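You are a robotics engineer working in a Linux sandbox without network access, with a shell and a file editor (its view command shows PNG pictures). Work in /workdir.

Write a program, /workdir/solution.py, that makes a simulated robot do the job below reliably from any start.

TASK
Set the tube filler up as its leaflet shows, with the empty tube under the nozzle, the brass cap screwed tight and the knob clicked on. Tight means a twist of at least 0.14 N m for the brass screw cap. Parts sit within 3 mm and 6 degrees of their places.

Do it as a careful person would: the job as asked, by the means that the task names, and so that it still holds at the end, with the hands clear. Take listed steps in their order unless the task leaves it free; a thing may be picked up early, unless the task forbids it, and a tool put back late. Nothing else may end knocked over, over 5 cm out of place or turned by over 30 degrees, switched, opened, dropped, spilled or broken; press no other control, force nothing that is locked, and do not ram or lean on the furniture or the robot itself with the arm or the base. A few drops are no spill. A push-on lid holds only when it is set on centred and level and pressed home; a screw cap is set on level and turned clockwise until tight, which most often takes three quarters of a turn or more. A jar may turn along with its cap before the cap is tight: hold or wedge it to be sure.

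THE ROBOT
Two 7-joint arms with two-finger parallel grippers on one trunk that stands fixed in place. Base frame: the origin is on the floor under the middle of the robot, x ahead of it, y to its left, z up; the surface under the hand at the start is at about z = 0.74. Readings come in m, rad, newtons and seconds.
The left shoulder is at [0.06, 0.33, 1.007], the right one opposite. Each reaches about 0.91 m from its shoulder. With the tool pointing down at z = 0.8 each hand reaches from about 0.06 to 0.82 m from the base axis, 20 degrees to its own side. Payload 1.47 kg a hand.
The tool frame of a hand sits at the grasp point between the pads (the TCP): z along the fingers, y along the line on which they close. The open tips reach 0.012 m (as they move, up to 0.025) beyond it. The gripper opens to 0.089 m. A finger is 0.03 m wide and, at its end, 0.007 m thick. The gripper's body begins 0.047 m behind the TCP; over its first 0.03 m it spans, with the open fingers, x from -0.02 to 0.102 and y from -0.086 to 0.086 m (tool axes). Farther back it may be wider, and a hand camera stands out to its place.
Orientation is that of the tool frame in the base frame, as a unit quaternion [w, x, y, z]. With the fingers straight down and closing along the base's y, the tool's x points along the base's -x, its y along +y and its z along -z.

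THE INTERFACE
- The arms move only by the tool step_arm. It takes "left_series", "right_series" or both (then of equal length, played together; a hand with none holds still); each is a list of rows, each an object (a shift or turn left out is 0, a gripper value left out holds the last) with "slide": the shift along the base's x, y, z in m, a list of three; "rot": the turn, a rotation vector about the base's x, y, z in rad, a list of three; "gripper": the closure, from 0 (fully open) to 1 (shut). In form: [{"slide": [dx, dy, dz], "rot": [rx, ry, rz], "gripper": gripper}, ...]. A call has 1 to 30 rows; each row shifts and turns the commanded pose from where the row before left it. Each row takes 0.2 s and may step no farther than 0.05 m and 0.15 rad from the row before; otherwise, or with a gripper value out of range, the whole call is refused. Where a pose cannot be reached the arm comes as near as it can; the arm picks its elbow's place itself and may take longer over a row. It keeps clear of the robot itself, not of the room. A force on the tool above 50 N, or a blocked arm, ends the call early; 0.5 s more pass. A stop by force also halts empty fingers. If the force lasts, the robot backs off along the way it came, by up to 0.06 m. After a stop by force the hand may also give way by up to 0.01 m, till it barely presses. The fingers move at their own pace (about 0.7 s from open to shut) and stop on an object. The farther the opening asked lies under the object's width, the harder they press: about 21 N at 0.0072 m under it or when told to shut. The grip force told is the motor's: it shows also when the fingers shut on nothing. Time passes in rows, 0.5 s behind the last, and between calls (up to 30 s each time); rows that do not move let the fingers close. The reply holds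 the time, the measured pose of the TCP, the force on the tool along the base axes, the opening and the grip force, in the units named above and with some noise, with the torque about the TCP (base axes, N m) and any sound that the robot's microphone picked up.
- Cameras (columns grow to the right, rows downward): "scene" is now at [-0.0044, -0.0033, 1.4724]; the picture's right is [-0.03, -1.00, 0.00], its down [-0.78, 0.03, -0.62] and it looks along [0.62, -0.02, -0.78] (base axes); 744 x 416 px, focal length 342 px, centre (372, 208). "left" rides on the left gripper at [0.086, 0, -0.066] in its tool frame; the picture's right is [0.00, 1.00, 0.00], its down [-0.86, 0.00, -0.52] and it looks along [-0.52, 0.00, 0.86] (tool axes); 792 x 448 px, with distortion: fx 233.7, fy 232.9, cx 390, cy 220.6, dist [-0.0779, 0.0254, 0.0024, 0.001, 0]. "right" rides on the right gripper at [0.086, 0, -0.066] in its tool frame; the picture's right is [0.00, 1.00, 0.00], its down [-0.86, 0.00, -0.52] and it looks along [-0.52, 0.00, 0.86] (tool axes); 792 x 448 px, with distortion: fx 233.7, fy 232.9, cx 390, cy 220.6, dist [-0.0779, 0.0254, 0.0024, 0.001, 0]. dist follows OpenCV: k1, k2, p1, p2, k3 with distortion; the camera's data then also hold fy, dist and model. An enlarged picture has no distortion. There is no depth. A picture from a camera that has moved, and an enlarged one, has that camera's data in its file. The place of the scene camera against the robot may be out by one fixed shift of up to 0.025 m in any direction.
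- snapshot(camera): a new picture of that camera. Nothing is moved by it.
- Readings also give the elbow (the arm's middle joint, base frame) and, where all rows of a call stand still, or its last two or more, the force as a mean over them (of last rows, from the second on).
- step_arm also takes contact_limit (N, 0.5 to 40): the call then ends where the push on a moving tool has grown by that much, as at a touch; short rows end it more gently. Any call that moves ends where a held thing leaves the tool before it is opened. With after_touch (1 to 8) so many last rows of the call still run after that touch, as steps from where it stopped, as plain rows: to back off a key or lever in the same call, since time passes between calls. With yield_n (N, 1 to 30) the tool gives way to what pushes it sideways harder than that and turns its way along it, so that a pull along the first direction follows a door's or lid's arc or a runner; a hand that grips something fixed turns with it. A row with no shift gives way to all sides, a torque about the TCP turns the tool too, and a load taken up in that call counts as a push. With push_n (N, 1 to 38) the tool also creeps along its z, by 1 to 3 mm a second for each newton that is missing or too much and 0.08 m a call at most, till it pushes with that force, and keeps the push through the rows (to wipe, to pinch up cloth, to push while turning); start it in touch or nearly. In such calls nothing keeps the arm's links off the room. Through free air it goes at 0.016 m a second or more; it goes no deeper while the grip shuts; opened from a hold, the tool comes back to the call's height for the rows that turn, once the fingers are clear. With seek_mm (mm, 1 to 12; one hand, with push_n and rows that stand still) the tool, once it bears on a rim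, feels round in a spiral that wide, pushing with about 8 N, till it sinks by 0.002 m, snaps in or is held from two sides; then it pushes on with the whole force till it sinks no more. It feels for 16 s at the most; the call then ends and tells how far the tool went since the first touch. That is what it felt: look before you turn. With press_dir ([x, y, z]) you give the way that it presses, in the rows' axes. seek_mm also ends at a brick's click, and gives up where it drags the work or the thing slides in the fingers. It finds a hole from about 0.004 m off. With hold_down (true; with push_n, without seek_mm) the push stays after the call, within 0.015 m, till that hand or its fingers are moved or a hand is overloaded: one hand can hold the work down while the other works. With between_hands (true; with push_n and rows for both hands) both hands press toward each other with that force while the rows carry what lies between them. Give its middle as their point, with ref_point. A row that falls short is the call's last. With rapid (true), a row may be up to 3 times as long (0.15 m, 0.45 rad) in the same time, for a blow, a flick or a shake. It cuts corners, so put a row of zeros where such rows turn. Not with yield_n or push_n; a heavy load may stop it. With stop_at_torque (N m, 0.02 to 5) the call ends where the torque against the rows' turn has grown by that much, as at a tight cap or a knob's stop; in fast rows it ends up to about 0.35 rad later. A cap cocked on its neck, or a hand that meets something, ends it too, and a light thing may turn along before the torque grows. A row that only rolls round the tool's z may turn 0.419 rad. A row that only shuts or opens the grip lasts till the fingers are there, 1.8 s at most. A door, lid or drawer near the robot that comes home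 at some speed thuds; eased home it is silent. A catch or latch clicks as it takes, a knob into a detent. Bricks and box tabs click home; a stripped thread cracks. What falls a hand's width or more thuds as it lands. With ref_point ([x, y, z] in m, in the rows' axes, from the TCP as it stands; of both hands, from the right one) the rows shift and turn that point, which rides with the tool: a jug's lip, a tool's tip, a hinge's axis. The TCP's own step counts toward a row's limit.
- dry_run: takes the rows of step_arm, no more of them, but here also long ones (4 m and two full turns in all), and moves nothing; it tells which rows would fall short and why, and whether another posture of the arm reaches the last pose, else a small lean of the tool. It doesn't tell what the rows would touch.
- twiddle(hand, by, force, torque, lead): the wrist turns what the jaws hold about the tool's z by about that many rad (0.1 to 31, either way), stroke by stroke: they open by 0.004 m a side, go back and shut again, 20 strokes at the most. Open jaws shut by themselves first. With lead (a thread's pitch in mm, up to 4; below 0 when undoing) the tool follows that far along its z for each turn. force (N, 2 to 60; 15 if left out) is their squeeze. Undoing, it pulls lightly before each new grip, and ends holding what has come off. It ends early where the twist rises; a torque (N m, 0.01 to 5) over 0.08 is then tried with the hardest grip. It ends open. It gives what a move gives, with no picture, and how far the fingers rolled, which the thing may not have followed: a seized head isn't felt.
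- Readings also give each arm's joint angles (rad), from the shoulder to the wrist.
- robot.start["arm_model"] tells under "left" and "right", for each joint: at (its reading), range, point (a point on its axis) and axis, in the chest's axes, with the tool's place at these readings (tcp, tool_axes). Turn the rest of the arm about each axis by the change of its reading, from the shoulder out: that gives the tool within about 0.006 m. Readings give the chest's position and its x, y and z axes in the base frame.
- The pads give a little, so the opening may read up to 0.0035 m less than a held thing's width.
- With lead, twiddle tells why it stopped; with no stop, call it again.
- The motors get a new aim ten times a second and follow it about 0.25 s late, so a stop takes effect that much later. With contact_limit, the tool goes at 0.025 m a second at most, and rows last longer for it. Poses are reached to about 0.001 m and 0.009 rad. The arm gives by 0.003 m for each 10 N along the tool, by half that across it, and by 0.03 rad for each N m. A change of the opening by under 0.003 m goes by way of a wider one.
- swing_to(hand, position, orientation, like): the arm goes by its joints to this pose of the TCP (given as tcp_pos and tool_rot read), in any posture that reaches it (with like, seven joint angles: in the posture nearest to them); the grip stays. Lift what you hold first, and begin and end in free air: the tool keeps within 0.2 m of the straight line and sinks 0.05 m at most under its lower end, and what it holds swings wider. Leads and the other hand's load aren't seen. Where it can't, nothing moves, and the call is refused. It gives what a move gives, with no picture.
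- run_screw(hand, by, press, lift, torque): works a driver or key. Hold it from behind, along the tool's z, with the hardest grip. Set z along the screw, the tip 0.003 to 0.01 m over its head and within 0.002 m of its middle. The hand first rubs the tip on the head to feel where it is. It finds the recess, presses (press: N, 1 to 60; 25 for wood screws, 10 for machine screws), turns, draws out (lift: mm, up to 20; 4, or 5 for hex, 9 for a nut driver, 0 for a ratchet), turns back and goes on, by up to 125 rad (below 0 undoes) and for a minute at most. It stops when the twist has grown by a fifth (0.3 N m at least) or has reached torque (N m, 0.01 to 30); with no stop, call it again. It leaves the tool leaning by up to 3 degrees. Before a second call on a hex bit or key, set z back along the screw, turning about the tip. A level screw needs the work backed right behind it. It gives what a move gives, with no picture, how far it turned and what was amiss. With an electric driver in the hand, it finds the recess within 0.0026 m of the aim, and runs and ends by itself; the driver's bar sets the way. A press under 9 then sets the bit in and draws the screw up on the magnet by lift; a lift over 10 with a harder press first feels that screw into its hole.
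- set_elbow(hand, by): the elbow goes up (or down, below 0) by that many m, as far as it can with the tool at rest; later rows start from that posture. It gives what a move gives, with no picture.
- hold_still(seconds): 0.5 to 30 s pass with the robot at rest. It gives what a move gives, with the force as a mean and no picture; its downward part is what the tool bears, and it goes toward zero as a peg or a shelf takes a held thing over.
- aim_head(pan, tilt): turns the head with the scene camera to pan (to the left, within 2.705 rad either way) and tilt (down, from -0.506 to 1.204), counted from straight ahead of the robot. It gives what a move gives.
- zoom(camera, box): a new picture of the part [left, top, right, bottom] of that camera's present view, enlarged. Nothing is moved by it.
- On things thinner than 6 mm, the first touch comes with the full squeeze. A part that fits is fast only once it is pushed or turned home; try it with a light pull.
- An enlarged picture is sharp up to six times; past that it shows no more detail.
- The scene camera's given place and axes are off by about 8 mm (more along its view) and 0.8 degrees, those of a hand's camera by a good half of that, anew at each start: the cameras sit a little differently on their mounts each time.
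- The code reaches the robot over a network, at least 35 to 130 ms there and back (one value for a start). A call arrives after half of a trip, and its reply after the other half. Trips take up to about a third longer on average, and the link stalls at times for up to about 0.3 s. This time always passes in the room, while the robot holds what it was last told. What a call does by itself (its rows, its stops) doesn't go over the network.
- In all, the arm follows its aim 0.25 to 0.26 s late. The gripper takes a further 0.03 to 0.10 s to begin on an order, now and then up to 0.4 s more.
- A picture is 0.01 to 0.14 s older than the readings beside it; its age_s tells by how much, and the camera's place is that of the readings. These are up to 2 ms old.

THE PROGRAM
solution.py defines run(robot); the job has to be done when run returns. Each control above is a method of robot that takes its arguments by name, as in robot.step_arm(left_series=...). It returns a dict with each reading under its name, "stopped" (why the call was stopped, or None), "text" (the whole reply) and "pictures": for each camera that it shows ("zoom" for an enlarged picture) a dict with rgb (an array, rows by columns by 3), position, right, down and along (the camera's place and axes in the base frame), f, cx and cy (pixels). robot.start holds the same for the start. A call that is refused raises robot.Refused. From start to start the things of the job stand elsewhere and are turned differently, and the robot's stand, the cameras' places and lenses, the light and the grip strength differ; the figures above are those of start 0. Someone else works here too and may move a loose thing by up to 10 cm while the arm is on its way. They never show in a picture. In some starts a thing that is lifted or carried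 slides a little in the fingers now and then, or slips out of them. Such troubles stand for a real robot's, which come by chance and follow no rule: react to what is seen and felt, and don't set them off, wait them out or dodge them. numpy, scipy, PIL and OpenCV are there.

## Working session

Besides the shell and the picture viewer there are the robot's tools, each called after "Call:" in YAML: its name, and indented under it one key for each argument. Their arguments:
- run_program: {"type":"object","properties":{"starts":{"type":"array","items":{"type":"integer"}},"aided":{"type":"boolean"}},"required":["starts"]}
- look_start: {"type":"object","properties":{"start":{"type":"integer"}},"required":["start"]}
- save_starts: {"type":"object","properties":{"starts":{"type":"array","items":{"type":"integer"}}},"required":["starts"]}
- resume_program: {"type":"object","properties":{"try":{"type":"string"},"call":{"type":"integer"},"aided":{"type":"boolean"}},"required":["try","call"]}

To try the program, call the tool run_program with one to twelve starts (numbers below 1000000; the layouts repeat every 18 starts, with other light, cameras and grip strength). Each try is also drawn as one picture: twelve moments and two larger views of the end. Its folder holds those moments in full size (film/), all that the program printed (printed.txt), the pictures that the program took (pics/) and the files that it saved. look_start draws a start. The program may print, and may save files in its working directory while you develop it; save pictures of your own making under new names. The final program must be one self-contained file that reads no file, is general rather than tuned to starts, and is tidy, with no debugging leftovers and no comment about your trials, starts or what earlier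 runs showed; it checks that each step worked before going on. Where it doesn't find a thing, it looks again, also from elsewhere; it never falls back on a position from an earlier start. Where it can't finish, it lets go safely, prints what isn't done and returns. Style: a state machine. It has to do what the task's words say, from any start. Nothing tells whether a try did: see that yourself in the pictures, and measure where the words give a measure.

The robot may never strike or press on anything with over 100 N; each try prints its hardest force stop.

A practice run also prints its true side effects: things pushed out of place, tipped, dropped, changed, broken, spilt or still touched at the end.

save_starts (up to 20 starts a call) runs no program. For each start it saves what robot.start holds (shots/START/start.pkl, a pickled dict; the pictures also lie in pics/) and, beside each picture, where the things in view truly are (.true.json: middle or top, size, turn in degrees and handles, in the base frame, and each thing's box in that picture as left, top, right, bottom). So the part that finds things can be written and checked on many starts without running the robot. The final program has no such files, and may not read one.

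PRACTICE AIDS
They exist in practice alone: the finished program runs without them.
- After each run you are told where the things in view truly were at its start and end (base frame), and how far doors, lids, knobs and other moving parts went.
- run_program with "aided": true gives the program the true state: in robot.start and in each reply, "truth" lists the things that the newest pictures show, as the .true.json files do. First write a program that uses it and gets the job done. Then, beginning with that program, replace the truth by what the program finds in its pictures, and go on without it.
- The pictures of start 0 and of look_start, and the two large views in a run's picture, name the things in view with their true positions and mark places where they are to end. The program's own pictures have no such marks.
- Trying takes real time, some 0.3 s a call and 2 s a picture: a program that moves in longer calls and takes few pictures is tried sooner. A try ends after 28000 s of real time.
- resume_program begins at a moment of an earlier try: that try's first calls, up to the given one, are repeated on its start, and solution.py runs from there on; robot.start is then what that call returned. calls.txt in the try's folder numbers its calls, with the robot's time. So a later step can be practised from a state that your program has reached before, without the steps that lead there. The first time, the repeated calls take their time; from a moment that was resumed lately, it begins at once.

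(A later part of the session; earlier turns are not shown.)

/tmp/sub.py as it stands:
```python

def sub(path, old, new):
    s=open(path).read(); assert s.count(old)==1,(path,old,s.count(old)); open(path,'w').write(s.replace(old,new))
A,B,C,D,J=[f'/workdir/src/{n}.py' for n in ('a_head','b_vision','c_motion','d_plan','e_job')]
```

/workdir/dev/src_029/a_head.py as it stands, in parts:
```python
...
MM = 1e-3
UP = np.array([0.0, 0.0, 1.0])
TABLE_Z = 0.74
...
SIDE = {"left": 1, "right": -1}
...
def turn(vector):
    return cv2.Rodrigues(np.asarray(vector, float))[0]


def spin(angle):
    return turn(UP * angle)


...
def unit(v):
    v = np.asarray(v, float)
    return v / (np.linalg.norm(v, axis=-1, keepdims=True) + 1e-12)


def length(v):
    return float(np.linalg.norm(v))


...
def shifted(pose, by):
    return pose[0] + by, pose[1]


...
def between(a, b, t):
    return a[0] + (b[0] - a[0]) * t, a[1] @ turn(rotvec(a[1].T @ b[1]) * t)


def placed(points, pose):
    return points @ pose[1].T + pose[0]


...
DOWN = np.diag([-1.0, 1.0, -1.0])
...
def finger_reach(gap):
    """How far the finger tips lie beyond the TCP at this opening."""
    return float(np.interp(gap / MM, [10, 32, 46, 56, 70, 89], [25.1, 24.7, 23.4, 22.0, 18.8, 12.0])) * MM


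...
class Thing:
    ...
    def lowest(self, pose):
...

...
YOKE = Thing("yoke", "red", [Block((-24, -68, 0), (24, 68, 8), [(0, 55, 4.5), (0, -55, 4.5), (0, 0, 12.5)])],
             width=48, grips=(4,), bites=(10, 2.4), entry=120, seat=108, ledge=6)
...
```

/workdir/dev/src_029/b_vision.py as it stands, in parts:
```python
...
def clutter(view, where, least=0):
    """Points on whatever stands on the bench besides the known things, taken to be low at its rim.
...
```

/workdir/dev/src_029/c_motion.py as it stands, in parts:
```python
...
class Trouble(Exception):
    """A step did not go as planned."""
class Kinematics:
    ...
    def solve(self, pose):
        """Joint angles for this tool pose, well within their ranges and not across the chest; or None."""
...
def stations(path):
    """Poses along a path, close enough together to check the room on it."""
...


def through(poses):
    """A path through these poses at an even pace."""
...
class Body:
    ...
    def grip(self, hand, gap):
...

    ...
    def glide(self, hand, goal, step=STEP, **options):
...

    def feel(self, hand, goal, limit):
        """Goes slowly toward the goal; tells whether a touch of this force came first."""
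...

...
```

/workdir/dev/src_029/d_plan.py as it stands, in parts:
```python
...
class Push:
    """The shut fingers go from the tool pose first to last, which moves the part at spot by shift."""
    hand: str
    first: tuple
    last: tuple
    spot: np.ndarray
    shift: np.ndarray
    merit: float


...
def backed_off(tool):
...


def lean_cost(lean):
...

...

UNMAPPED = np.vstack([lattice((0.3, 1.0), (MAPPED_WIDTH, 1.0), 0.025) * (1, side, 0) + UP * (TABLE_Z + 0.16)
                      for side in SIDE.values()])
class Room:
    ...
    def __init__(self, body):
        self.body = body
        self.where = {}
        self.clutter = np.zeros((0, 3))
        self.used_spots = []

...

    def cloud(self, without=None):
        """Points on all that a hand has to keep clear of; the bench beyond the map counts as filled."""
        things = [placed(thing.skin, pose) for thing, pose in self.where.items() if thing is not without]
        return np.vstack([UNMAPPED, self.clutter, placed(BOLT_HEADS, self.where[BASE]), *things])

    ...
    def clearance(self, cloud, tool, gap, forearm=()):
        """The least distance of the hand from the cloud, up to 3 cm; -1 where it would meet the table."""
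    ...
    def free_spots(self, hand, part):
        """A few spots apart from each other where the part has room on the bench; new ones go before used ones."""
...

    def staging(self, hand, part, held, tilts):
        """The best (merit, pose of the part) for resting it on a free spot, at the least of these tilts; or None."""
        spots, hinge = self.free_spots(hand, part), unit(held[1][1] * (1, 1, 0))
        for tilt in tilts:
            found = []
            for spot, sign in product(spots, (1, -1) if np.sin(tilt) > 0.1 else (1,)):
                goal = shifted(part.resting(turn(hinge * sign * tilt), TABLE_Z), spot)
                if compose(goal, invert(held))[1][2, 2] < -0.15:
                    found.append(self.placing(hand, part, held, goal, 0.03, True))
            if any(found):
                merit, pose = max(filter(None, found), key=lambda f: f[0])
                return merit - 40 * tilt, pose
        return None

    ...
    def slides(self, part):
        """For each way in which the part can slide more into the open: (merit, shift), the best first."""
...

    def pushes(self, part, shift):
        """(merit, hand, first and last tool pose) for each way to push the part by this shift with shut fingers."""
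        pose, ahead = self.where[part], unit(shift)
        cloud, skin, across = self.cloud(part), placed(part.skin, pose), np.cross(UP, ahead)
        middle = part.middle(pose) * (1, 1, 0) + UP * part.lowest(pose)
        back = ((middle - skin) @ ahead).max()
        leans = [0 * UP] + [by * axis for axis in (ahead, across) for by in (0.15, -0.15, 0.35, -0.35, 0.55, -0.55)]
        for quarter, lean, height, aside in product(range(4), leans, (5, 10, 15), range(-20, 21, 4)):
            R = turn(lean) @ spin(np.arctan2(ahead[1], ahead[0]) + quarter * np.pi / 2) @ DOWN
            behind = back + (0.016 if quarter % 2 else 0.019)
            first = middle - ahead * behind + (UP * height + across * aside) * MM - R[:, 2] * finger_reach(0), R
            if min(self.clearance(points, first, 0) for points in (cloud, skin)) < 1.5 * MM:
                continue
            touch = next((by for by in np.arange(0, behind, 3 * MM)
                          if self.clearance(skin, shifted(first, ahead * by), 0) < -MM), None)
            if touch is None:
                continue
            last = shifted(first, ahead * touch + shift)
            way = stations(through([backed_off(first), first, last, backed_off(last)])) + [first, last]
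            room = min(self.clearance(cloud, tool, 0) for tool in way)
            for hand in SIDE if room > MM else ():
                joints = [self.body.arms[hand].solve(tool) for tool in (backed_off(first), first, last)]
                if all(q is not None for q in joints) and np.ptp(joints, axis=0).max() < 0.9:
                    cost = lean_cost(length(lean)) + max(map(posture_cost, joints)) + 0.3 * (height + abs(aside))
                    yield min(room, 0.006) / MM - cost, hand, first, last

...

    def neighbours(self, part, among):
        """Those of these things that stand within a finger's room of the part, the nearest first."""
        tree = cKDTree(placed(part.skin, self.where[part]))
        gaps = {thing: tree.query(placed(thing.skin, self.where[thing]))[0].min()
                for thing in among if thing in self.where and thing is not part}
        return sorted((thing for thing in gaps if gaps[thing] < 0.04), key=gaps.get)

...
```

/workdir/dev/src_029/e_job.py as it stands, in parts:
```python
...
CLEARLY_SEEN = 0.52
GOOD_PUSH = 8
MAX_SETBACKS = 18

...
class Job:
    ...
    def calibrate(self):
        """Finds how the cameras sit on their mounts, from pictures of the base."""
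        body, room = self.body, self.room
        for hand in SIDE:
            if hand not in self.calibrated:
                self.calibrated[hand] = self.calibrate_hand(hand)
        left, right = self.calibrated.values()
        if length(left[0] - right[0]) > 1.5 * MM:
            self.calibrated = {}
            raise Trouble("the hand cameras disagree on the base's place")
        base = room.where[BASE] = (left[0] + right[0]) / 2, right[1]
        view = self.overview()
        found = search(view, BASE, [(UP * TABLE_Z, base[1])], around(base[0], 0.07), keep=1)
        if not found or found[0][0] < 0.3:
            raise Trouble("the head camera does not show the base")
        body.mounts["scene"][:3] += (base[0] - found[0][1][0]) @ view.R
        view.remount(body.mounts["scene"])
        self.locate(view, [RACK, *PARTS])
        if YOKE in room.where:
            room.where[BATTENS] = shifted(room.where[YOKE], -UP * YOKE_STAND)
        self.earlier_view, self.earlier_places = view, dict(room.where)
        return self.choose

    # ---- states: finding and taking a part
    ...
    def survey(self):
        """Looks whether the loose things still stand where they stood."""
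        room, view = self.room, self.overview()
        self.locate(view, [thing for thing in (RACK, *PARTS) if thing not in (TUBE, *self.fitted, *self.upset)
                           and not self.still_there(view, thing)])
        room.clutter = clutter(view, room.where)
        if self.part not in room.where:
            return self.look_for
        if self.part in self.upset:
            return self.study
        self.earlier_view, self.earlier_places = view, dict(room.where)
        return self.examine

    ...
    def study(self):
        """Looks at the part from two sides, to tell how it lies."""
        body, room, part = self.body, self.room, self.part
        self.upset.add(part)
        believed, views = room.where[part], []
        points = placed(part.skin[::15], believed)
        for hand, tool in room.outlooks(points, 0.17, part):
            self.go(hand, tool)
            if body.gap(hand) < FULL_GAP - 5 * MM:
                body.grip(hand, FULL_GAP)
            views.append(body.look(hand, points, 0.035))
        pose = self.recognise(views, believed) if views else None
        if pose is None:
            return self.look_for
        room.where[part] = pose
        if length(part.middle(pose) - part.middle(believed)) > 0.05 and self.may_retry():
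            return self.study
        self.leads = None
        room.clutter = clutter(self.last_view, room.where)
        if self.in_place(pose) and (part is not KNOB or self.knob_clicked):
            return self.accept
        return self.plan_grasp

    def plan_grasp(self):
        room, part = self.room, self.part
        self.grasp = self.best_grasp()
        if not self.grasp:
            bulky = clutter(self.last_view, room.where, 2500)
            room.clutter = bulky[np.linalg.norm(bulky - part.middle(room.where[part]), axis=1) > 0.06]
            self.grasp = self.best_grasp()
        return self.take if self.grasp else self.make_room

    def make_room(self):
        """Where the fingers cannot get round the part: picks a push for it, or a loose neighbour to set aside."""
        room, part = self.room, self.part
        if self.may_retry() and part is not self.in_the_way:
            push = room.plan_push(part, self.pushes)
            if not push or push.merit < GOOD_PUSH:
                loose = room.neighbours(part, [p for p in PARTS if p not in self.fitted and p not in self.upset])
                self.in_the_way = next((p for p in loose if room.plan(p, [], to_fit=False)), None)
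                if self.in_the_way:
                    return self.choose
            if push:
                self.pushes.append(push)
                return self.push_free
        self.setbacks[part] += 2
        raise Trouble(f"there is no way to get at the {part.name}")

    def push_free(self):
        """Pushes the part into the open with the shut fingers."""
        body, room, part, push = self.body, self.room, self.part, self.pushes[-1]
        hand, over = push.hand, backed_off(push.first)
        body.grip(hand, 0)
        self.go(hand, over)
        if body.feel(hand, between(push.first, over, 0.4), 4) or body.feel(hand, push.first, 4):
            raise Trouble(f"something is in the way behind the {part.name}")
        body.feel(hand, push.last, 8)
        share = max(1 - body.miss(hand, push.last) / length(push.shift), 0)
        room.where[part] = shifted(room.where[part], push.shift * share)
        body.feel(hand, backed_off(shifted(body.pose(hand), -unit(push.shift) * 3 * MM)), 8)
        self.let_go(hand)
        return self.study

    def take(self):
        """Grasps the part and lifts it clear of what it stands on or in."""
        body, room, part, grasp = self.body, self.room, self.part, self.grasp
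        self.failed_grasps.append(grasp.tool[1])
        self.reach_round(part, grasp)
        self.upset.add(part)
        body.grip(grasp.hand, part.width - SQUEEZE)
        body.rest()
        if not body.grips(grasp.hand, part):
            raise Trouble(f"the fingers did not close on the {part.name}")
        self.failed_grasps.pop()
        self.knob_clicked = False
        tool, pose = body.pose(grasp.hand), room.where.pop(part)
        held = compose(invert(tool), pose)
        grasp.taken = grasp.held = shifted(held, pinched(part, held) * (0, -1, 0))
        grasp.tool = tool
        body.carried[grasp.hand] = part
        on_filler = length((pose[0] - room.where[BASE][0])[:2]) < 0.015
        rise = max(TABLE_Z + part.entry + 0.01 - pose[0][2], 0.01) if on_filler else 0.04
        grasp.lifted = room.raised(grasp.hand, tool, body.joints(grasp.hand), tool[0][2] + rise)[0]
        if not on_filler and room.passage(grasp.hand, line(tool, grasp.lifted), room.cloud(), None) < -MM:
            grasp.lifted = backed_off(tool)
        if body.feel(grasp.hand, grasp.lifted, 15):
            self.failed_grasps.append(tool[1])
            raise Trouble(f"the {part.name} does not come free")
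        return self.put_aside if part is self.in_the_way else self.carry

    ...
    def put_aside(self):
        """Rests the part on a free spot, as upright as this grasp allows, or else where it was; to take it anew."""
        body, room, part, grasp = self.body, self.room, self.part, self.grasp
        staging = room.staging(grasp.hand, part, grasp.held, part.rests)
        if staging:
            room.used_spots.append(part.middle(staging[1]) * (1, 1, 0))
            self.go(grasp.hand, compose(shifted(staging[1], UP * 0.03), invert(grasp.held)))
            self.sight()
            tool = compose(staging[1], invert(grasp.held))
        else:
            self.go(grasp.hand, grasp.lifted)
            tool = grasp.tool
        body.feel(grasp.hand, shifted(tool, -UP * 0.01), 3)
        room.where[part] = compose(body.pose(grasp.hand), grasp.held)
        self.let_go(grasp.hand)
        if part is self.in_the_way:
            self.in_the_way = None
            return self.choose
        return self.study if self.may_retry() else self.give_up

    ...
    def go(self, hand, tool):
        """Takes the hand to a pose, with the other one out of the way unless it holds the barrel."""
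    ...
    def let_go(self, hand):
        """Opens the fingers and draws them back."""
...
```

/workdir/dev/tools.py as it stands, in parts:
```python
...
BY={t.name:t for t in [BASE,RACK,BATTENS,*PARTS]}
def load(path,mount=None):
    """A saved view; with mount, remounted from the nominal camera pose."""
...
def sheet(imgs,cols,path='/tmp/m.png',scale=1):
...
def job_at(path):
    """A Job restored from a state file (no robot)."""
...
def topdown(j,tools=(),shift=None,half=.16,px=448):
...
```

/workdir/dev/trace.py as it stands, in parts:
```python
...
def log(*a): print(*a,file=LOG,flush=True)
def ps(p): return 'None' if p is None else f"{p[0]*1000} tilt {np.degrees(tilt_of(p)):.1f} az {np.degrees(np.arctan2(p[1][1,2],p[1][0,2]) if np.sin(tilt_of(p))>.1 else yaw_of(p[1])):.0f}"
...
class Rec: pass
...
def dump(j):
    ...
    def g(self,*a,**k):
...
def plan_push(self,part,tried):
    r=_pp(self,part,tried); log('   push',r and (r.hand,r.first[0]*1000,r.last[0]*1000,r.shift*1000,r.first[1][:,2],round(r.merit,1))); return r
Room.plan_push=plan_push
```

```bash
cd /workdir; cat > /tmp/fb.py <<'E'
import glob,re
for f in sorted(glob.glob('runs/02[5-9]*/log.txt')+glob.glob('runs/030*/log.txt')):
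    L=[l for l in open(f) if l.startswith(('==','!!','   reached'))]
    out=[]
    for a,b,c in zip(L,L[1:],L[2:]):
        if a.startswith('== plan_grasp') and b.startswith('== take'):
            d=int(b.split('cpu=')[1])-int(a.split('cpu=')[1])
            if d>=20 or 'in the way' in c: out.append((a.split(' #')[0].split()[-1],a.split('#')[1].split()[0],d,'ok' if 'reached' in c else c[11:26]))
    if out: print(f.split('/')[1],out)
E
python3 /tmp/fb.py; export PYTHONPATH=$PYTHONPATH:/workdir; ls runs/030_start57/state_03[01]*; python3 - <<'E'
from dev.tools import *
j=job_at('/workdir/runs/030_start57/state_0319_put_aside.pkl'); r=j.room; g=j.grasp
print(g.hand, r.free_spots(g.hand,YOKE), r.staging(g.hand,YOKE,g.held,YOKE.rests))
E
grep -A12 '== put_aside yoke #319' runs/030_start57/log.txt | cut -c1-180
```

```text
025_start31 [('socket', '65', 54, 'ok'), ('nozzle', '296', 25, 'ok'), ('nozzle', '324', 20, 'ok')]
025_start32 [('nozzle', '347', 30, 'ok'), ('nozzle', '391', 32, 'ok'), ('nozzle', '423', 30, 'ok')]
026_start36 [('socket', '67', 26, 'ok'), ('socket', '102', 26, 'ok'), ('socket', '129', 26, 'ok'), ('socket', '156', 30, 'ok'), ('socket', '186', 30, 'ok'), ('socket', '216', 33, 'ok'), ('socket', '244', 30, 'ok'), ('socket', '275', 41, 'ok'), ('socket', '305', 39, 'ok'), ('socket', '335', 43, 'ok'), ('socket', '363', 42, 'ok')]
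026_start37 [('nozzle', '343', 32, 'ok')]
026_start38 [('nozzle', '398', 34, 'ok')]
026_start39 [('nozzle', '319', 9, 'something is in'), ('nozzle', '369', 28, 'ok'), ('knob', '783', 20, 'ok')]
026_start40 [('nozzle', '361', 21, 'ok'), ('barrel', '572', 23, 'the steel barre')]
027_start41 [('piston', '445', 37, 'ok')]
027_start42 [('nozzle', '230', 177, 'ok'), ('piston', '491', 52, 'ok')]
027_start43 [('tube', '209', 21, 'ok'), ('piston', '566', 29, 'ok')]
027_start44 [('socket', '77', 72, 'ok')]
027_start46 [('socket', '73', 39, 'something is in'), ('socket', '94', 50, 'something is in'), ('socket', '118', 40, 'something is in'), ('socket', '142', 44, 'something is in'), ('socket', '163', 46, 'ok'), ('nozzle', '441', 33, 'the brass nozzl'), ('nozzle', '465', 35, 'the brass nozzl'), ('nozzle', '487', 34, 'the brass nozzl'), ('nozzle', '511', 34, 'the brass nozzl'), ('nozzle', '535', 28, 'the brass nozzl'), ('nozzle', '557', 27, 'the brass nozzl'), ('nozzle', '581', 30, 'the brass nozzl'), ('nozzle', '604', 29, 'ok'), ('nozzle', '638', 31, 'ok'), ('piston', '802', 51, 'ok'), ('piston', '833', 24, 'ok')]
029_start49 [('nozzle', '162', 42, 'ok'), ('nozzle', '224', 22, 'ok')]
029_start50 [('nozzle', '157', 45, 'ok')]
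030_start57 [('nozzle', '170', 49, 'ok')]
030_start59 [('tube', '124', 36, 'ok')]
030_start61 [('socket', '67', 46, 'ok'), ('socket', '100', 64, 'something is in'), ('socket', '124', 64, 'something is in'), ('socket', '146', 60, 'something is in'), ('socket', '168', 56, 'something is in'), ('socket', '192', 57, 'something is in'), ('socket', '218', 24, 'something is in'), ('socket', '409', 24, 'ok')]
030_start62 [('socket', '65', 38, 'ok'), ('nozzle', '311', 44, 'ok'), ('cap', '547', 29, 'something is in'), ('cap', '569', 41, 'ok'), ('knob', '690', 39, 'ok')]
runs/030_start57/state_0304_examine.pkl
runs/030_start57/state_0310_take.pkl
runs/030_start57/state_0319_put_aside.pkl
left [array([0.35, 0.3 , 0.  ]), array([0.32, 0.  , 0.  ]), array([0.41, 0.42, 0.  ]), array([0.53, 0.45, 0.  ])] None
== put_aside yoke #319 t=935.8 cpu=477
      #320 939.2 step_arm l n15 {'contact_limit': 3} [633.2 277.5 775.3] F [-0.1, 1.1, 0.7] gap 0.0478 24.2 q [ 0.3  1.8 -0.3  0.8 -1.3] ['stopped in row 14 (left hand): the force 
      #321 940.1 step_arm l n1  [633.3 278.5 775. ] F [0.4, -0.7, 0.1] gap 0.0593 0.1 q [ 0.3  1.8 -0.3  0.8 -1.3] 
      #322 942.5 step_arm l n9  [632.8 276.6 843.3] F [-0.1, -0.6, 1.5] gap 0.0593 0.1 q [ 0.4  1.8 -0.2  0.9 -1.3] 
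== choose yoke #322 t=942.5 cpu=477
== survey empty tube #322 t=942.5 cpu=477
      #323 944.7 step_arm l n8  [ 632.7  279.4 1021.6] F [-0.6, 0.9, -0.6] gap 0.0593 0.1 q [ 0.4  1.4 -0.1  1.4 -1.4] 
      #324 949.1 step_arm l n19  [ 280.5  518.5 1017.9] F [0.2, 0.0, 0.2] gap 0.0593 0.0 q [-0.1  2.5 -0.1  1.3 -2.2] 
      #325 949.9 step_arm l n1  [ 279.2  519.9 1020.4] F [-0.7, -0.5, -0.1] gap 0.0593 0.0 q [-0.1  2.5 -0.1  1.3 -2.2] 
== study empty tube #326 t=949.9 cpu=477
      #327 955.0 step_arm l n20  [ 566.6  209.2 1021.3] F [0.5, 0.7, -1.7] gap 0.0593 0.1 q [ 0.7  2.1  0.1  0.9 -0.6] 
      #328 957.3 step_arm l n8  [566.3 208.  868.2] F [0.6, -0.2, -0.3] gap 0.0593 0.1 q [ 0.7  2.3 -0.3  0.4 -0.4] 
      #329 958.4 step_arm l n1  [566.4 208.  868.3] F [0.6, 1.0, -0.1] gap 0.0888 0.0 q [ 0.7  2.3 -0.3  0.4 -0.4] 
```

```bash
cd /workdir; cat > /tmp/ed.py <<'E'
exec(open('/tmp/sub.py').read())
s=open(D).read()
a=s.index('    def pushes(self, part, shift):'); b=s.index('    def neighbours(')
s=s[:a]+'''    def shoves(self, part, shift, cloud):
        """(cost, first and last tool pose, gap) for each way to push the part by this shift from behind."""
        pose, ahead = self.where[part], unit(shift)
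        skin, heading = placed(part.skin, pose), spin(np.arctan2(ahead[1], ahead[0]))
        middle = part.middle(pose) * (1, 1, 0) + UP * part.lowest(pose)
        back = ((middle - skin) @ ahead).max()
        for quarter, lean, height, aside in product(range(4), PUSH_LEANS, (5, 10, 15), range(-20, 21, 4)):
            R = heading @ turn(lean) @ spin(quarter * np.pi / 2) @ DOWN
            behind = back + (0.016 if quarter % 2 else 0.019)
            first = middle + heading @ (-behind, aside * MM, height * MM) - R[:, 2] * finger_reach(0), R
            if min(self.clearance(points, first, 0) for points in (cloud, skin)) < 1.5 * MM:
                continue
            touch = next((by for by in np.arange(0, behind, 3 * MM)
                          if self.clearance(skin, shifted(first, ahead * by), 0) < -MM), None)
            if touch is not None:
                cost = 3 + lean_cost(length(lean)) + 0.3 * (height + abs(aside))
                yield cost, first, shifted(first, ahead * touch + shift), 0

    def presses(self, part, cloud):
        """(cost, tool pose, gap) for each way to press on the part's top; parted fingers keep it from rolling."""
        pose = self.where[part]
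        skin, axis = placed(part.skin, pose), pose[1][:, 2 if part.round else 1]
        heading, top = spin(np.arctan2(axis[1], axis[0])), skin[:, 2].max()
        tall, rolls = top - part.lowest(pose), part.round and abs(axis[2]) < 0.8
        for quarter, lean, along in product(range(4), PUSH_LEANS, range(-40, 41, 8)):
            R = heading @ turn(lean) @ spin(quarter * np.pi / 2) @ DOWN
            for gap in (0, 0.4 * tall) if rolls and quarter % 2 == 0 else (0,):
                tip = part.middle(pose) * (1, 1, 0) + heading @ (along * MM, 0, top + 0.015)
                for _ in range(5):
                    tip = tip - UP * max(self.clearance(skin, (tip - R[:, 2] * finger_reach(gap), R), gap), 0)
                tool = tip - R[:, 2] * finger_reach(gap), R
                if abs(self.clearance(skin, tool, gap)) < MM < self.clearance(cloud, tool, gap):
                    wobble = 0.7 * max(top - tip[2], 0) + 0.15 * abs(along) * MM + 0.5 * max(tall - 0.04, 0)
                    yield lean_cost(length(lean)) + wobble / MM + 8 * (rolls and not gap), tool, gap

    def plan_push(self, part, tried):
        """The best push that brings the part into the open, unlike those tried from the same spot; or None."""
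        best, spot, cloud = None, self.where[part][0], self.cloud(part)
        presses = list(self.presses(part, cloud))
        for gain, shift in self.slides(part):
            alike = [push for push in tried if length(push.spot - spot) < 0.02 and unit(push.shift) @ unit(shift) > 0.85]
            drags = ((cost, tool, shifted(tool, shift), gap) for cost, tool, gap in presses)
            for on_top, strokes in ((True, drags), (False, self.shoves(part, shift, cloud))):
                promise = gain - sum(12 if push.on_top == on_top else 4 for push in alike)
                for cost, first, last, gap in strokes if not best or promise + 6 > best.merit else ():
                    if best and promise + 6 - cost < best.merit:
                        continue
                    way = stations(through([backed_off(first), first, last, backed_off(last)])) + [first, last]
                    room = min(self.clearance(cloud, tool, gap) for tool in way)
                    for hand in SIDE if room > MM else ():
                        joints = [self.body.arms[hand].solve(tool) for tool in (backed_off(first), first, last)]
                        if all(q is not None for q in joints) and np.ptp(joints, axis=0).max() < 0.9:
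                            merit = promise + min(room, 0.006) / MM - cost - max(map(posture_cost, joints))
                            if not best or merit > best.merit:
                                best = Push(hand, first, last, gap, on_top, spot, shift, merit)
        return best

'''+s[b:]
open(D,'w').write(s)
sub(D,'''    """The shut fingers go from the tool pose first to last, which moves the part at spot by shift."""
    hand: str
    first: tuple
    last: tuple
''','''    """The fingers, parted by gap, go from the tool pose first to last, which moves the part at spot by shift.

    They press on top of the part and drag it, or else they push it from behind."""
    hand: str
    first: tuple
    last: tuple
    gap: float
    on_top: bool
''')
sub(D,'''UNMAPPED = np''','''PUSH_LEANS = [0 * UP] + [by * axis for axis in np.eye(3)[:2] for by in (0.15, -0.15, 0.35, -0.35, 0.55, -0.55)]
UNMAPPED = np''')
sub(D,'''    def staging(self, hand, part, held, tilts):''','''    def staging(self, hand, part, held, tilts, level=TABLE_Z):''')
sub(D,'''turn(hinge * sign * tilt), TABLE_Z), spot)''','''turn(hinge * sign * tilt), level), spot)''')
sub(J,'''        staging = room.staging(grasp.hand, part, grasp.held, part.rests)
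''','''        staging = room.staging(grasp.hand, part, grasp.held, part.rests, TABLE_Z + 2.5 * MM)
''')
s=open(J).read()
a=s.index('    def push_free(self):'); b=s.index('    def take(self):')
s=s[:a]+'''    def push_free(self):
        """Drags or pushes the part into the open with the finger tips."""
        body, room, part, push = self.body, self.room, self.part, self.pushes[-1]
        hand, start = push.hand, shifted(push.first, UP * 4 * MM * push.on_top)
        body.grip(hand, push.gap)
        self.go(hand, backed_off(start))
        if body.feel(hand, between(start, backed_off(start), 0.4), 4) or body.feel(hand, start, 4):
            raise Trouble(f"something is in the way next to the {part.name}")
        if not push.on_top:
            body.feel(hand, push.last, 8)
        elif body.feel(hand, shifted(push.first, -UP * 6 * MM), 3):
            body.glide(hand, shifted(body.pose(hand), push.shift), 0.004,
                       push_n=8, press_dir=[0, 0, -1], contact_limit=18)
        share = max(1 - length((push.last[0] - body.pose(hand)[0])[:2]) / length(push.shift), 0)
        room.where[part] = shifted(room.where[part], push.shift * share)
        ease = 0 if push.on_top else -unit(push.shift) * 3 * MM
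        body.feel(hand, backed_off(shifted(body.pose(hand), ease)), 8)
        self.let_go(hand)
        self.failed_grasps = []
        return self.study

'''+s[b:]
open(J,'w').write(s)
sub(J,'''        if not self.grasp:
            bulky''','''        if not self.grasp and not self.failed_grasps:
            bulky''')
sub(J,'''        self.setbacks[part] += 2
''','''        self.setbacks[part] += 2
        self.failed_grasps = []
''')
E
python3 /tmp/ed.py; sed -i "s/r.first\[1\]\[:,2\],round(r.merit,1))/r.first[1][:,2],'top' if r.on_top else 'behind',round(r.gap,3),round(r.merit,1))/" dev/trace.py
cat > dev/push_test.py <<'E'
from dev.tools import *
import sys
imgs=[]
for a in sys.argv[1:]:
    run,call=a.split(':'); f=glob.glob(f'/workdir/runs/{run}/state_{int(call):04d}_*.pkl')
    f=[x for x in f if 'plan_grasp' in x][0]
    j=job_at(f); t=time.process_time(); p=j.room.plan_push(j.part,[]); t=time.process_time()-t
    msg=p and f"{p.hand} {'top' if p.on_top else 'behind'} gap {p.gap*1000:.0f} shift {p.shift*1000} z {p.first[1][:,2]} merit {p.merit:.1f}"
    ok=None
    img=topdown(j,[(p.first,p.gap)],p.shift) if p else topdown(j)
    cv2.putText(img,f"{a} {j.part.name}",(5,15),0,.5,(0,0,0)); imgs.append(img)
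    print(a,j.part.name,ps(j.room.where[j.part]),msg,'cpu %.0f'%t,flush=True)
pickle.dump(imgs,open('/tmp/imgs_%s.pkl'%sys.argv[1].replace(':','_'),'wb'))
E
export PYTHONPATH=$PYTHONPATH:/workdir; (python3 dev/push_test.py 030_start57:201 030_start59:349 030_start59:265 030_start61:124 027_start46:94 030_start61:665 > /tmp/a.txt 2>&1 &  python3 dev/push_test.py 029_start51:153 027_start42:445 027_start41:629 027_start41:149 026_start38:315 027_start42:184 > /tmp/b.txt 2>&1; wait); cat /tmp/a.txt /tmp/b.txt; python3 - <<'E'
from dev.tools import *
im=pickle.load(open('/tmp/imgs_030_start57_201.pkl','rb'))+pickle.load(open('/tmp/imgs_029_start51_153.pkl','rb'))
sheet(im,3,scale=.6)
E
```

```text
030_start57:201 empty tube [592.5 260.7 750. ] tilt 90.0 az -112 left top gap 8 shift [11.459 27.725  0.   ] z [ 0.057  0.138 -0.989] merit -7.2 cpu 8
030_start59:349 yoke [589.1 113.4 740. ] tilt 0.0 az 91 left top gap 0 shift [38.792 -9.754  0.   ] z [ 0.  0. -1.] merit 4.0 cpu 1
030_start59:265 yoke [587.5 126.6 748.4] tilt 20.5 az -87 left top gap 0 shift [ 26.65  -13.775   0.   ] z [ 0.  0. -1.] merit -0.6 cpu 37
030_start61:124 tube socket [683.6 -75.  756. ] tilt 90.0 az 79 right top gap 13 shift [0.933 4.912 0.   ] z [ 0.  0. -1.] merit 5.0 cpu 2
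027_start46:94 tube socket [721.   80.7 756.1] tilt 87.0 az 87 left top gap 14 shift [0.271 4.993 0.   ] z [ 0.  0. -1.] merit 3.7 cpu 3
030_start61:665 yoke [626.   37.1 764.3] tilt 45.9 az 149 left behind gap 0 shift [ 25.589 -15.659   0.   ] z [ 0.  0. -1.] merit -4.3 cpu 12
029_start51:153 yoke [572.7  65.1 752. ] tilt 0.0 az 21 left top gap 0 shift [56.338 41.546  0.   ] z [ 0.  0. -1.] merit 21.6 cpu 4
027_start42:445 piston [ 597.2 -157.6  760.1] tilt 93.1 az 126 right top gap 16 shift [ 46.718 -64.941   0.   ] z [-0.087  0.121 -0.989] merit 21.1 cpu 6
027_start41:629 palm knob [462.1  61.3 764. ] tilt 180.0 az 180 right top gap 0 shift [-30.   0.   0.] z [ 0.  0. -1.] merit 12.3 cpu 10
027_start41:149 empty tube [538.7 141.8 750. ] tilt 90.0 az 103 left top gap 8 shift [  0.482 129.999   0.   ] z [ 0.  0. -1.] merit 20.9 cpu 6
026_start38:315 yoke [464.6 150.7 739.4] tilt 0.0 az 170 right top gap 0 shift [-29.557   5.137   0.   ] z [ 0.  0. -1.] merit 12.1 cpu 2
027_start42:184 yoke [ 462.7 -105.   740. ] tilt 0.0 az 60 left top gap 0 shift [-0.138 70.     0.   ] z [ 0.  0. -1.] merit 13.8 cpu 13
```

View /tmp/m.png

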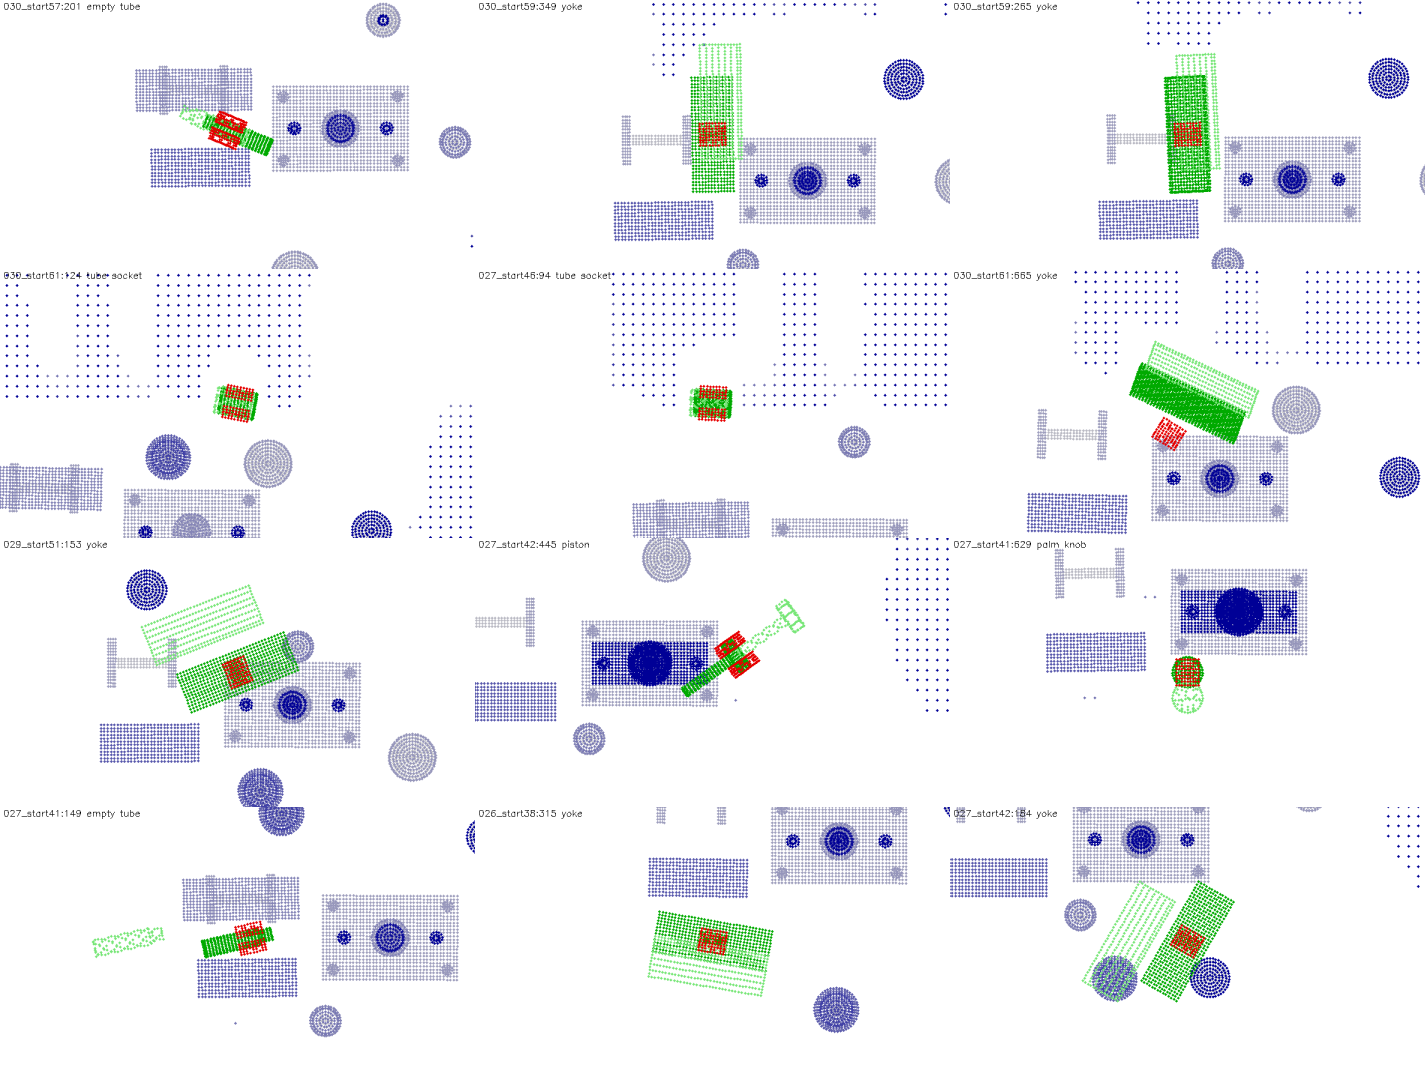

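```bash
cd /workdir; cat > /tmp/ed.py <<'E'
exec(open('/tmp/sub.py').read())
sub(D,'''        self.clutter = np.zeros((0, 3))
''','''        self.fixtures = self.clutter = np.zeros((0, 3))
''')
sub(D,'''    def cloud(self, without=None):''','''    def map_clutter(self, view, least=0):
        """Notes what else stands on the bench; the fixtures count also where a part hides them now."""
        self.clutter = np.unique(np.vstack([self.fixtures, clutter(view, self.where, least)]), axis=0)

    def cloud(self, without=None):''')
sub(J,'''        room.clutter = clutter(view, room.where)
''','''        room.map_clutter(view)
''')
sub(J,'''        room.clutter = clutter(self.last_view, room.where)
''','''        room.map_clutter(self.last_view)
''')
sub(J,'''            bulky = clutter(self.last_view, room.where, 2500)
            room.clutter = bulky[np.linalg.norm(bulky - part.middle(room.where[part]), axis=1) > 0.06]
''','''            room.map_clutter(self.last_view, BULKY)
            room.clutter = room.clutter[np.linalg.norm(room.clutter - part.middle(room.where[part]), axis=1) > 0.06]
''')
sub(J,'''GOOD_PUSH = 8
''','''BULKY = 2500
GOOD_PUSH = 8
''')
sub(J,'''        self.earlier_view, self.earlier_places = view, dict(room.where)
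        return self.choose
''','''        room.fixtures = clutter(view, room.where, BULKY)
        self.earlier_view, self.earlier_places = view, dict(room.where)
        return self.choose
''')
E
python3 /tmp/ed.py
cat >> dev/tools.py <<'E'
def with_fixtures(j,run):
    f=sorted(glob.glob(f'{run}/v*calibrate*.pkl'))[-1]; v=load(f); st=pickle.load(open(sorted(glob.glob(f'{run}/state_*_choose.pkl'))[0],'rb'))
    j.room.fixtures=clutter(v,{BY[k]:p for k,p in st['where'].items()},BULKY); j.room.clutter=np.unique(np.vstack([j.room.fixtures,j.room.clutter]).round(5),axis=0); return j
E
sed -i "s|j=job_at(f); t=|j=with_fixtures(job_at(f),os.path.dirname(f)); t=|" dev/push_test.py
export PYTHONPATH=$PYTHONPATH:/workdir; (python3 dev/push_test.py 030_start61:124 030_start59:349 > /tmp/a.txt 2>&1 &  python3 dev/push_test.py 027_start46:94 030_start62:547 > /tmp/b.txt 2>&1; wait); cat /tmp/a.txt /tmp/b.txt; python3 - <<'E'
from dev.tools import *
im=pickle.load(open('/tmp/imgs_030_start61_124.pkl','rb'))+pickle.load(open('/tmp/imgs_027_start46_94.pkl','rb'))
sheet(im,2,scale=.7)
E
```

```text
030_start61:124 tube socket [683.6 -75.  756. ] tilt 90.0 az 79 left behind gap 0 shift [ -0.091 -20.      0.   ] z [ 0.343 -0.002 -0.939] merit -21.4 cpu 29
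030_start59:349 yoke [589.1 113.4 740. ] tilt 0.0 az 91 left top gap 0 shift [38.792 -9.754  0.   ] z [ 0.  0. -1.] merit 4.0 cpu 1
027_start46:94 tube socket [721.   80.7 756.1] tilt 87.0 az 87 right top gap 14 shift [-40.714  80.264   0.   ] z [ 0.522 -0.028 -0.853] merit 5.3 cpu 11
030_start62:547 brass screw cap [513.7  27.7 763.6] tilt 158.0 az -24 right top gap 0 shift [-34.467 -20.298   0.   ] z [ 0.  0. -1.] merit 19.5 cpu 6
```

View /tmp/m.png

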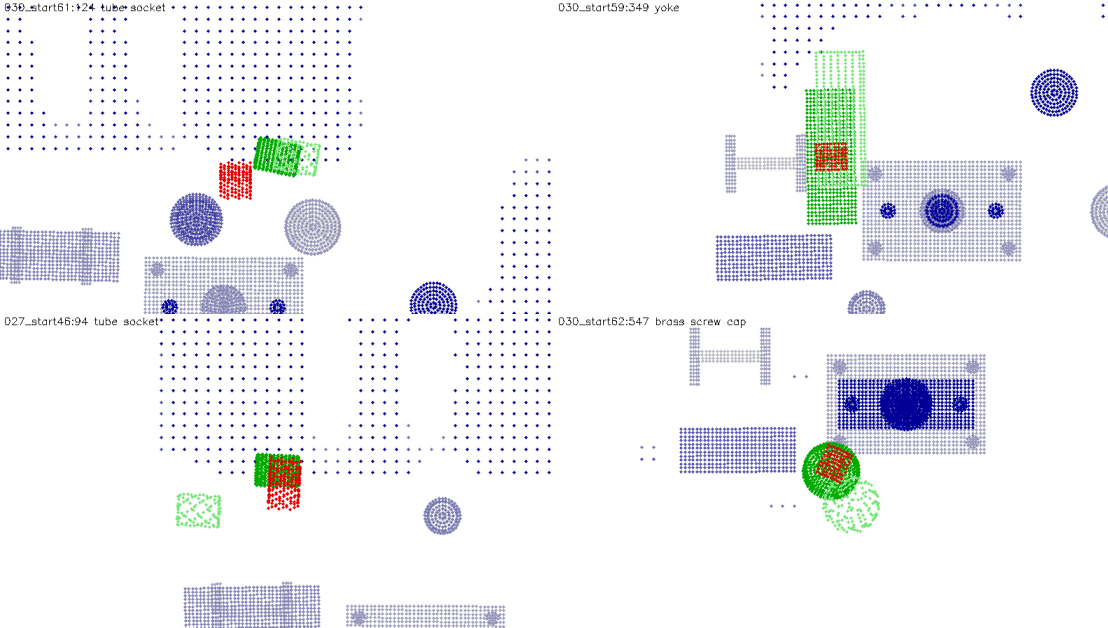

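```bash
cd /workdir; cat > /tmp/ed.py <<'E'
exec(open('/tmp/sub.py').read())
sub(D,'''    def cloud(self, without=None):''','''    def doubt_clutter(self, part, reach):
        """Strikes out the clutter within this reach of the ground that the part covers."""
        ground = cKDTree(placed(part.skin, self.where[part])[:, :2])
        self.clutter = self.clutter[ground.query(self.clutter[:, :2])[0] > reach]

    def cloud(self, without=None):''')
sub(J,'''            room.clutter = room.clutter[np.linalg.norm(room.clutter - part.middle(room.where[part]), axis=1) > 0.06]
''','''            room.doubt_clutter(part, 0.035)
''')
sub(J,'''            push = room.plan_push(part, self.pushes)
''','''            room.map_clutter(self.last_view)
            room.doubt_clutter(part, 0.014)
            push = room.plan_push(part, self.pushes)
''')
E
python3 /tmp/ed.py; sed -i "s|; t=time.process_time(); p=|; j.room.doubt_clutter(j.part,.014); t=time.process_time(); p=|" dev/push_test.py
export PYTHONPATH=$PYTHONPATH:/workdir; (python3 dev/push_test.py 030_start61:124  > /tmp/a.txt 2>&1 &  python3 dev/push_test.py 027_start46:94 > /tmp/b.txt 2>&1; wait); cat /tmp/a.txt /tmp/b.txt; grep -v '^      #' runs/030_start58/log.txt | cut -c1-200 | grep -v '^== \(choose\|survey\|recover\)' | sed -n '/DROP empty tube/,$p' | head -60
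```

```text
030_start61:124 tube socket [683.6 -75.  756. ] tilt 90.0 az 79 left top gap 13 shift [-1.865 -9.824  0.   ] z [ 0.337 -0.064 -0.939] merit 1.6 cpu 7
027_start46:94 tube socket [721.   80.7 756.1] tilt 87.0 az 87 left top gap 14 shift [-0.271 -4.993  0.   ] z [ 0.149 -0.008 -0.989] merit -0.3 cpu 9
   DROP empty tube [499.84 152.11 834.38] tilt 53.6 az 72
== look_for empty tube #148 t=313.0 cpu=47
   changes [array([546., 272.,   0.])]
   matches v027 [('[530.91 258.16 740.  ] tilt 0.0 az 0', 0.53), ('[530.98 258.19 740.  ] tilt 0.0 az 0', 0.53), ('[514.66 250.   760.  ] tilt 0.0 az 0', 0.51), ('[548.14 267.06 740.  ] tilt 0.0 az 0'
== study empty tube #149 t=313.0 cpu=52
   recognise ['v028', 'v029'] [0.39, 0.4] [537.18 257.62 746.77] tilt 0.0 az 0 believed [530.91 258.16 740.  ] tilt 0.0 az 0
== plan_grasp empty tube #159 t=341.4 cpu=119
== take empty tube #159 t=341.4 cpu=120
   reached empty tube left kind ('left', np.float64(0.0), np.float64(0.062), np.float64(0.013000000000000001), 0, 0) lean 0.00 yaw 1.57 merit 26.6 [537.14 257.76 746.45] tilt 0.0 az 0 0.37 held [ 0.  
== carry empty tube #170 t=387.4 cpu=120
   sight v031 0.56 held [-3.72  0.22 83.46] slid [-3.64 -0.04  9.51] pose [533.99   3.38 801.62] tilt 12.9 az -104 stack [-0.39 -0.49  0.  ]
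   sight v032 0.53 held [-3.62  0.19 83.48] slid [-3.54 -0.07  9.53] pose [534.4    0.11 812.84] tilt 0.4 az 15 stack [-0.35 -0.45  0.  ]
== insert empty tube #180 t=400.6 cpu=123
   sight v033 0.44 held [-6.28  0.36 96.27] slid [-6.2   0.09 22.32] pose [533.64  -0.62 778.55] tilt 0.3 az 15 stack [ 0.04 -0.22 -0.  ]
   lower False height 19.5 [ 0.03 -0.4 ]
   sight v034 0.48 held [-8.69  0.72 98.48] slid [-8.61  0.46 24.53] pose [532.81   0.84 748.32] tilt 14.1 az -75 stack [ 0.03 -0.15 -0.  ]
!! TROUBLE the empty tube has turned in the fingers
== put_aside empty tube #189 t=423.9 cpu=125
== study empty tube #195 t=453.7 cpu=125
   recognise ['v035', 'v036'] [0.59, 0.53] [534.18 297.06 750.  ] tilt 90.0 az -90 believed [536.09 267.18 713.09] tilt 26.9 az -90
== plan_grasp empty tube #205 t=475.6 cpu=208
== take empty tube #205 t=475.6 cpu=224
   reached empty tube right kind ('right', np.float64(-1.57), np.float64(0.045), np.float64(0.0), 0, 0) lean 0.26 yaw -1.59 merit -2.9 [534.82 296.27 748.59] tilt 90.0 az -91 0.66 held [45.   -0.   24
== carry empty tube #220 t=538.7 cpu=224
== put_aside empty tube #220 t=538.7 cpu=224
   sight v038 0.48 held [45.83  0.06 24.51] slid [ 0.3   0.06 -0.4 ] pose [ 368.79 -400.25  780.58] tilt 88.9 az 75 stack [0. 0. 0.]
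== study empty tube #229 t=583.2 cpu=227
   recognise ['v039', 'v040'] [0.6, 0.63] [ 373.06 -399.84  750.  ] tilt 90.0 az 75 believed [ 369.21 -398.87  748.47] tilt 89.4 az 75
== plan_grasp empty tube #239 t=605.6 cpu=233
== take empty tube #239 t=605.6 cpu=236
   reached empty tube left kind ('left', np.float64(-0.67), np.float64(0.062), np.float64(0.005), -0.008, 0) lean 0.90 yaw 1.31 merit -1.9 [ 373.27 -400.39  749.18] tilt 90.0 az 75 0.69 held [30.54  0
== carry empty tube #255 t=652.9 cpu=236
   sight v042 0.46 held [30.7   0.04 67.49] slid [ 0.26 -0.15  0.04] pose [533.69  -0.48 812.15] tilt 0.2 az 15 stack [-0.09  0.05 -0.  ]
== insert empty tube #260 t=661.2 cpu=238
   sight v043 0.53 held [30.65 -0.04 67.49] slid [ 0.21 -0.23  0.04] pose [533.07   0.41 791.13] tilt 0.1 az 15 stack [ 0.22 -0.27 -0.  ]
   lower False height 32.1 [-0.81  0.14]
   sight v044 0.6 held [22.34  0.23 73.  ] slid [-8.1   0.04  5.55] pose [542.89   7.36 787.59] tilt 7.1 az -158 stack [ 0.02 -0.17 -0.  ]
   lower False height 28.6 [9.01 7.09]
   sight v045 0.57 held [22.31  0.21 73.  ] slid [-8.13  0.02  5.55] pose [535.31  -0.24 790.57] tilt 0.2 az 15 stack [-0.26  0.03 -0.  ]
   lower False height 31.6 [-0.17 -0.51]
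   sight v046 0.56 held [22.32  0.19 73.  ] slid [-8.12  0.    5.55] pose [535.05   1.79 789.42] tilt 0.3 az 15 stack [-0.15 -0.13 -0.  ]
   lower False height 30.4 [0.37 0.13]
   sight v047 0.57 held [22.29  0.16 73.  ] slid [-8.16 -0.03  5.55] pose [533.75   2.52 789.27] tilt 0.1 az 15 stack [ 0.06 -0.   -0.  ]
   lower False height 30.3 [0.67 0.86]
   sight v048 0.57 held [22.28  0.17 73.  ] slid [-8.16 -0.02  5.55] pose [531.86   0.04 790.28] tilt 0.1 az 15 stack [ 0.11 -0.09 -0.  ]
   lower False height 31.3 [-0.42 -0.24]
   sight v049 0.58 held [22.28  0.16 73.  ] slid [-8.17 -0.03  5.55] pose [533.4   -1.24 790.86] tilt 0.3 az 15 stack [ 0.03  0.02 -0.  ]
   lower False height 31.9 [ 0.32 -0.12]
   sight v050 0.58 held [22.31  0.11 73.  ] slid [-8.13 -0.07  5.55] pose [533.47  -0.22 790.28] tilt 0.2 az 15 stack [-0.16 -0.01 -0.  ]
   lower False height 31.3 [-1.2   0.89]
   sight v051 0.65 held [22.11  0.11 73.11] slid [-8.33 -0.08  5.66] pose [535.1   -1.21 811.78] tilt 0.1 az 15 stack [ 0.07  0.01 -0.  ]
   sight v052 0.58 held [22.16  0.13 73.11] slid [-8.28 -0.06  5.66] pose [534.29  -0.51 790.55] tilt 0.1 az 15 stack [-0.07  0.12 -0.  ]
   lower False height 31.6 [ 0.25 -0.75]
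   sight v053 0.57 held [22.15  0.16 73.11] slid [-8.3  -0.03  5.66] pose [535.02   1.66 789.79] tilt 0.8 az 19 stack [ 0.04 -0.03 -0.  ]
   lower False height 30.8 [0.98 1.43]
   sight v054 0.56 held [22.12  0.15 73.11] slid [-8.32 -0.04  5.66] pose [538.09  -0.41 790.41] tilt 0.2 az 15 stack [-0.13  0.01 -0.  ]
   lower False height 31.4 [ 1.05 -0.65]
   sight v055 0.6 held [22.09  0.12 73.11] slid [-8.35 -0.07  5.66] pose [535.63   3.3  789.1 ] tilt 0.3 az 15 stack [ 0.07  0.23 -0.  ]
   lower False height 30.1 [0.09 0.47]
   sight v056 0.58 held [22.07  0.13 73.11] slid [-8.37 -0.06  5.66] pose [533.35   2.49 789.44] tilt 0.2 az 15 stack [-0.05 -0.21  0.  ]
```

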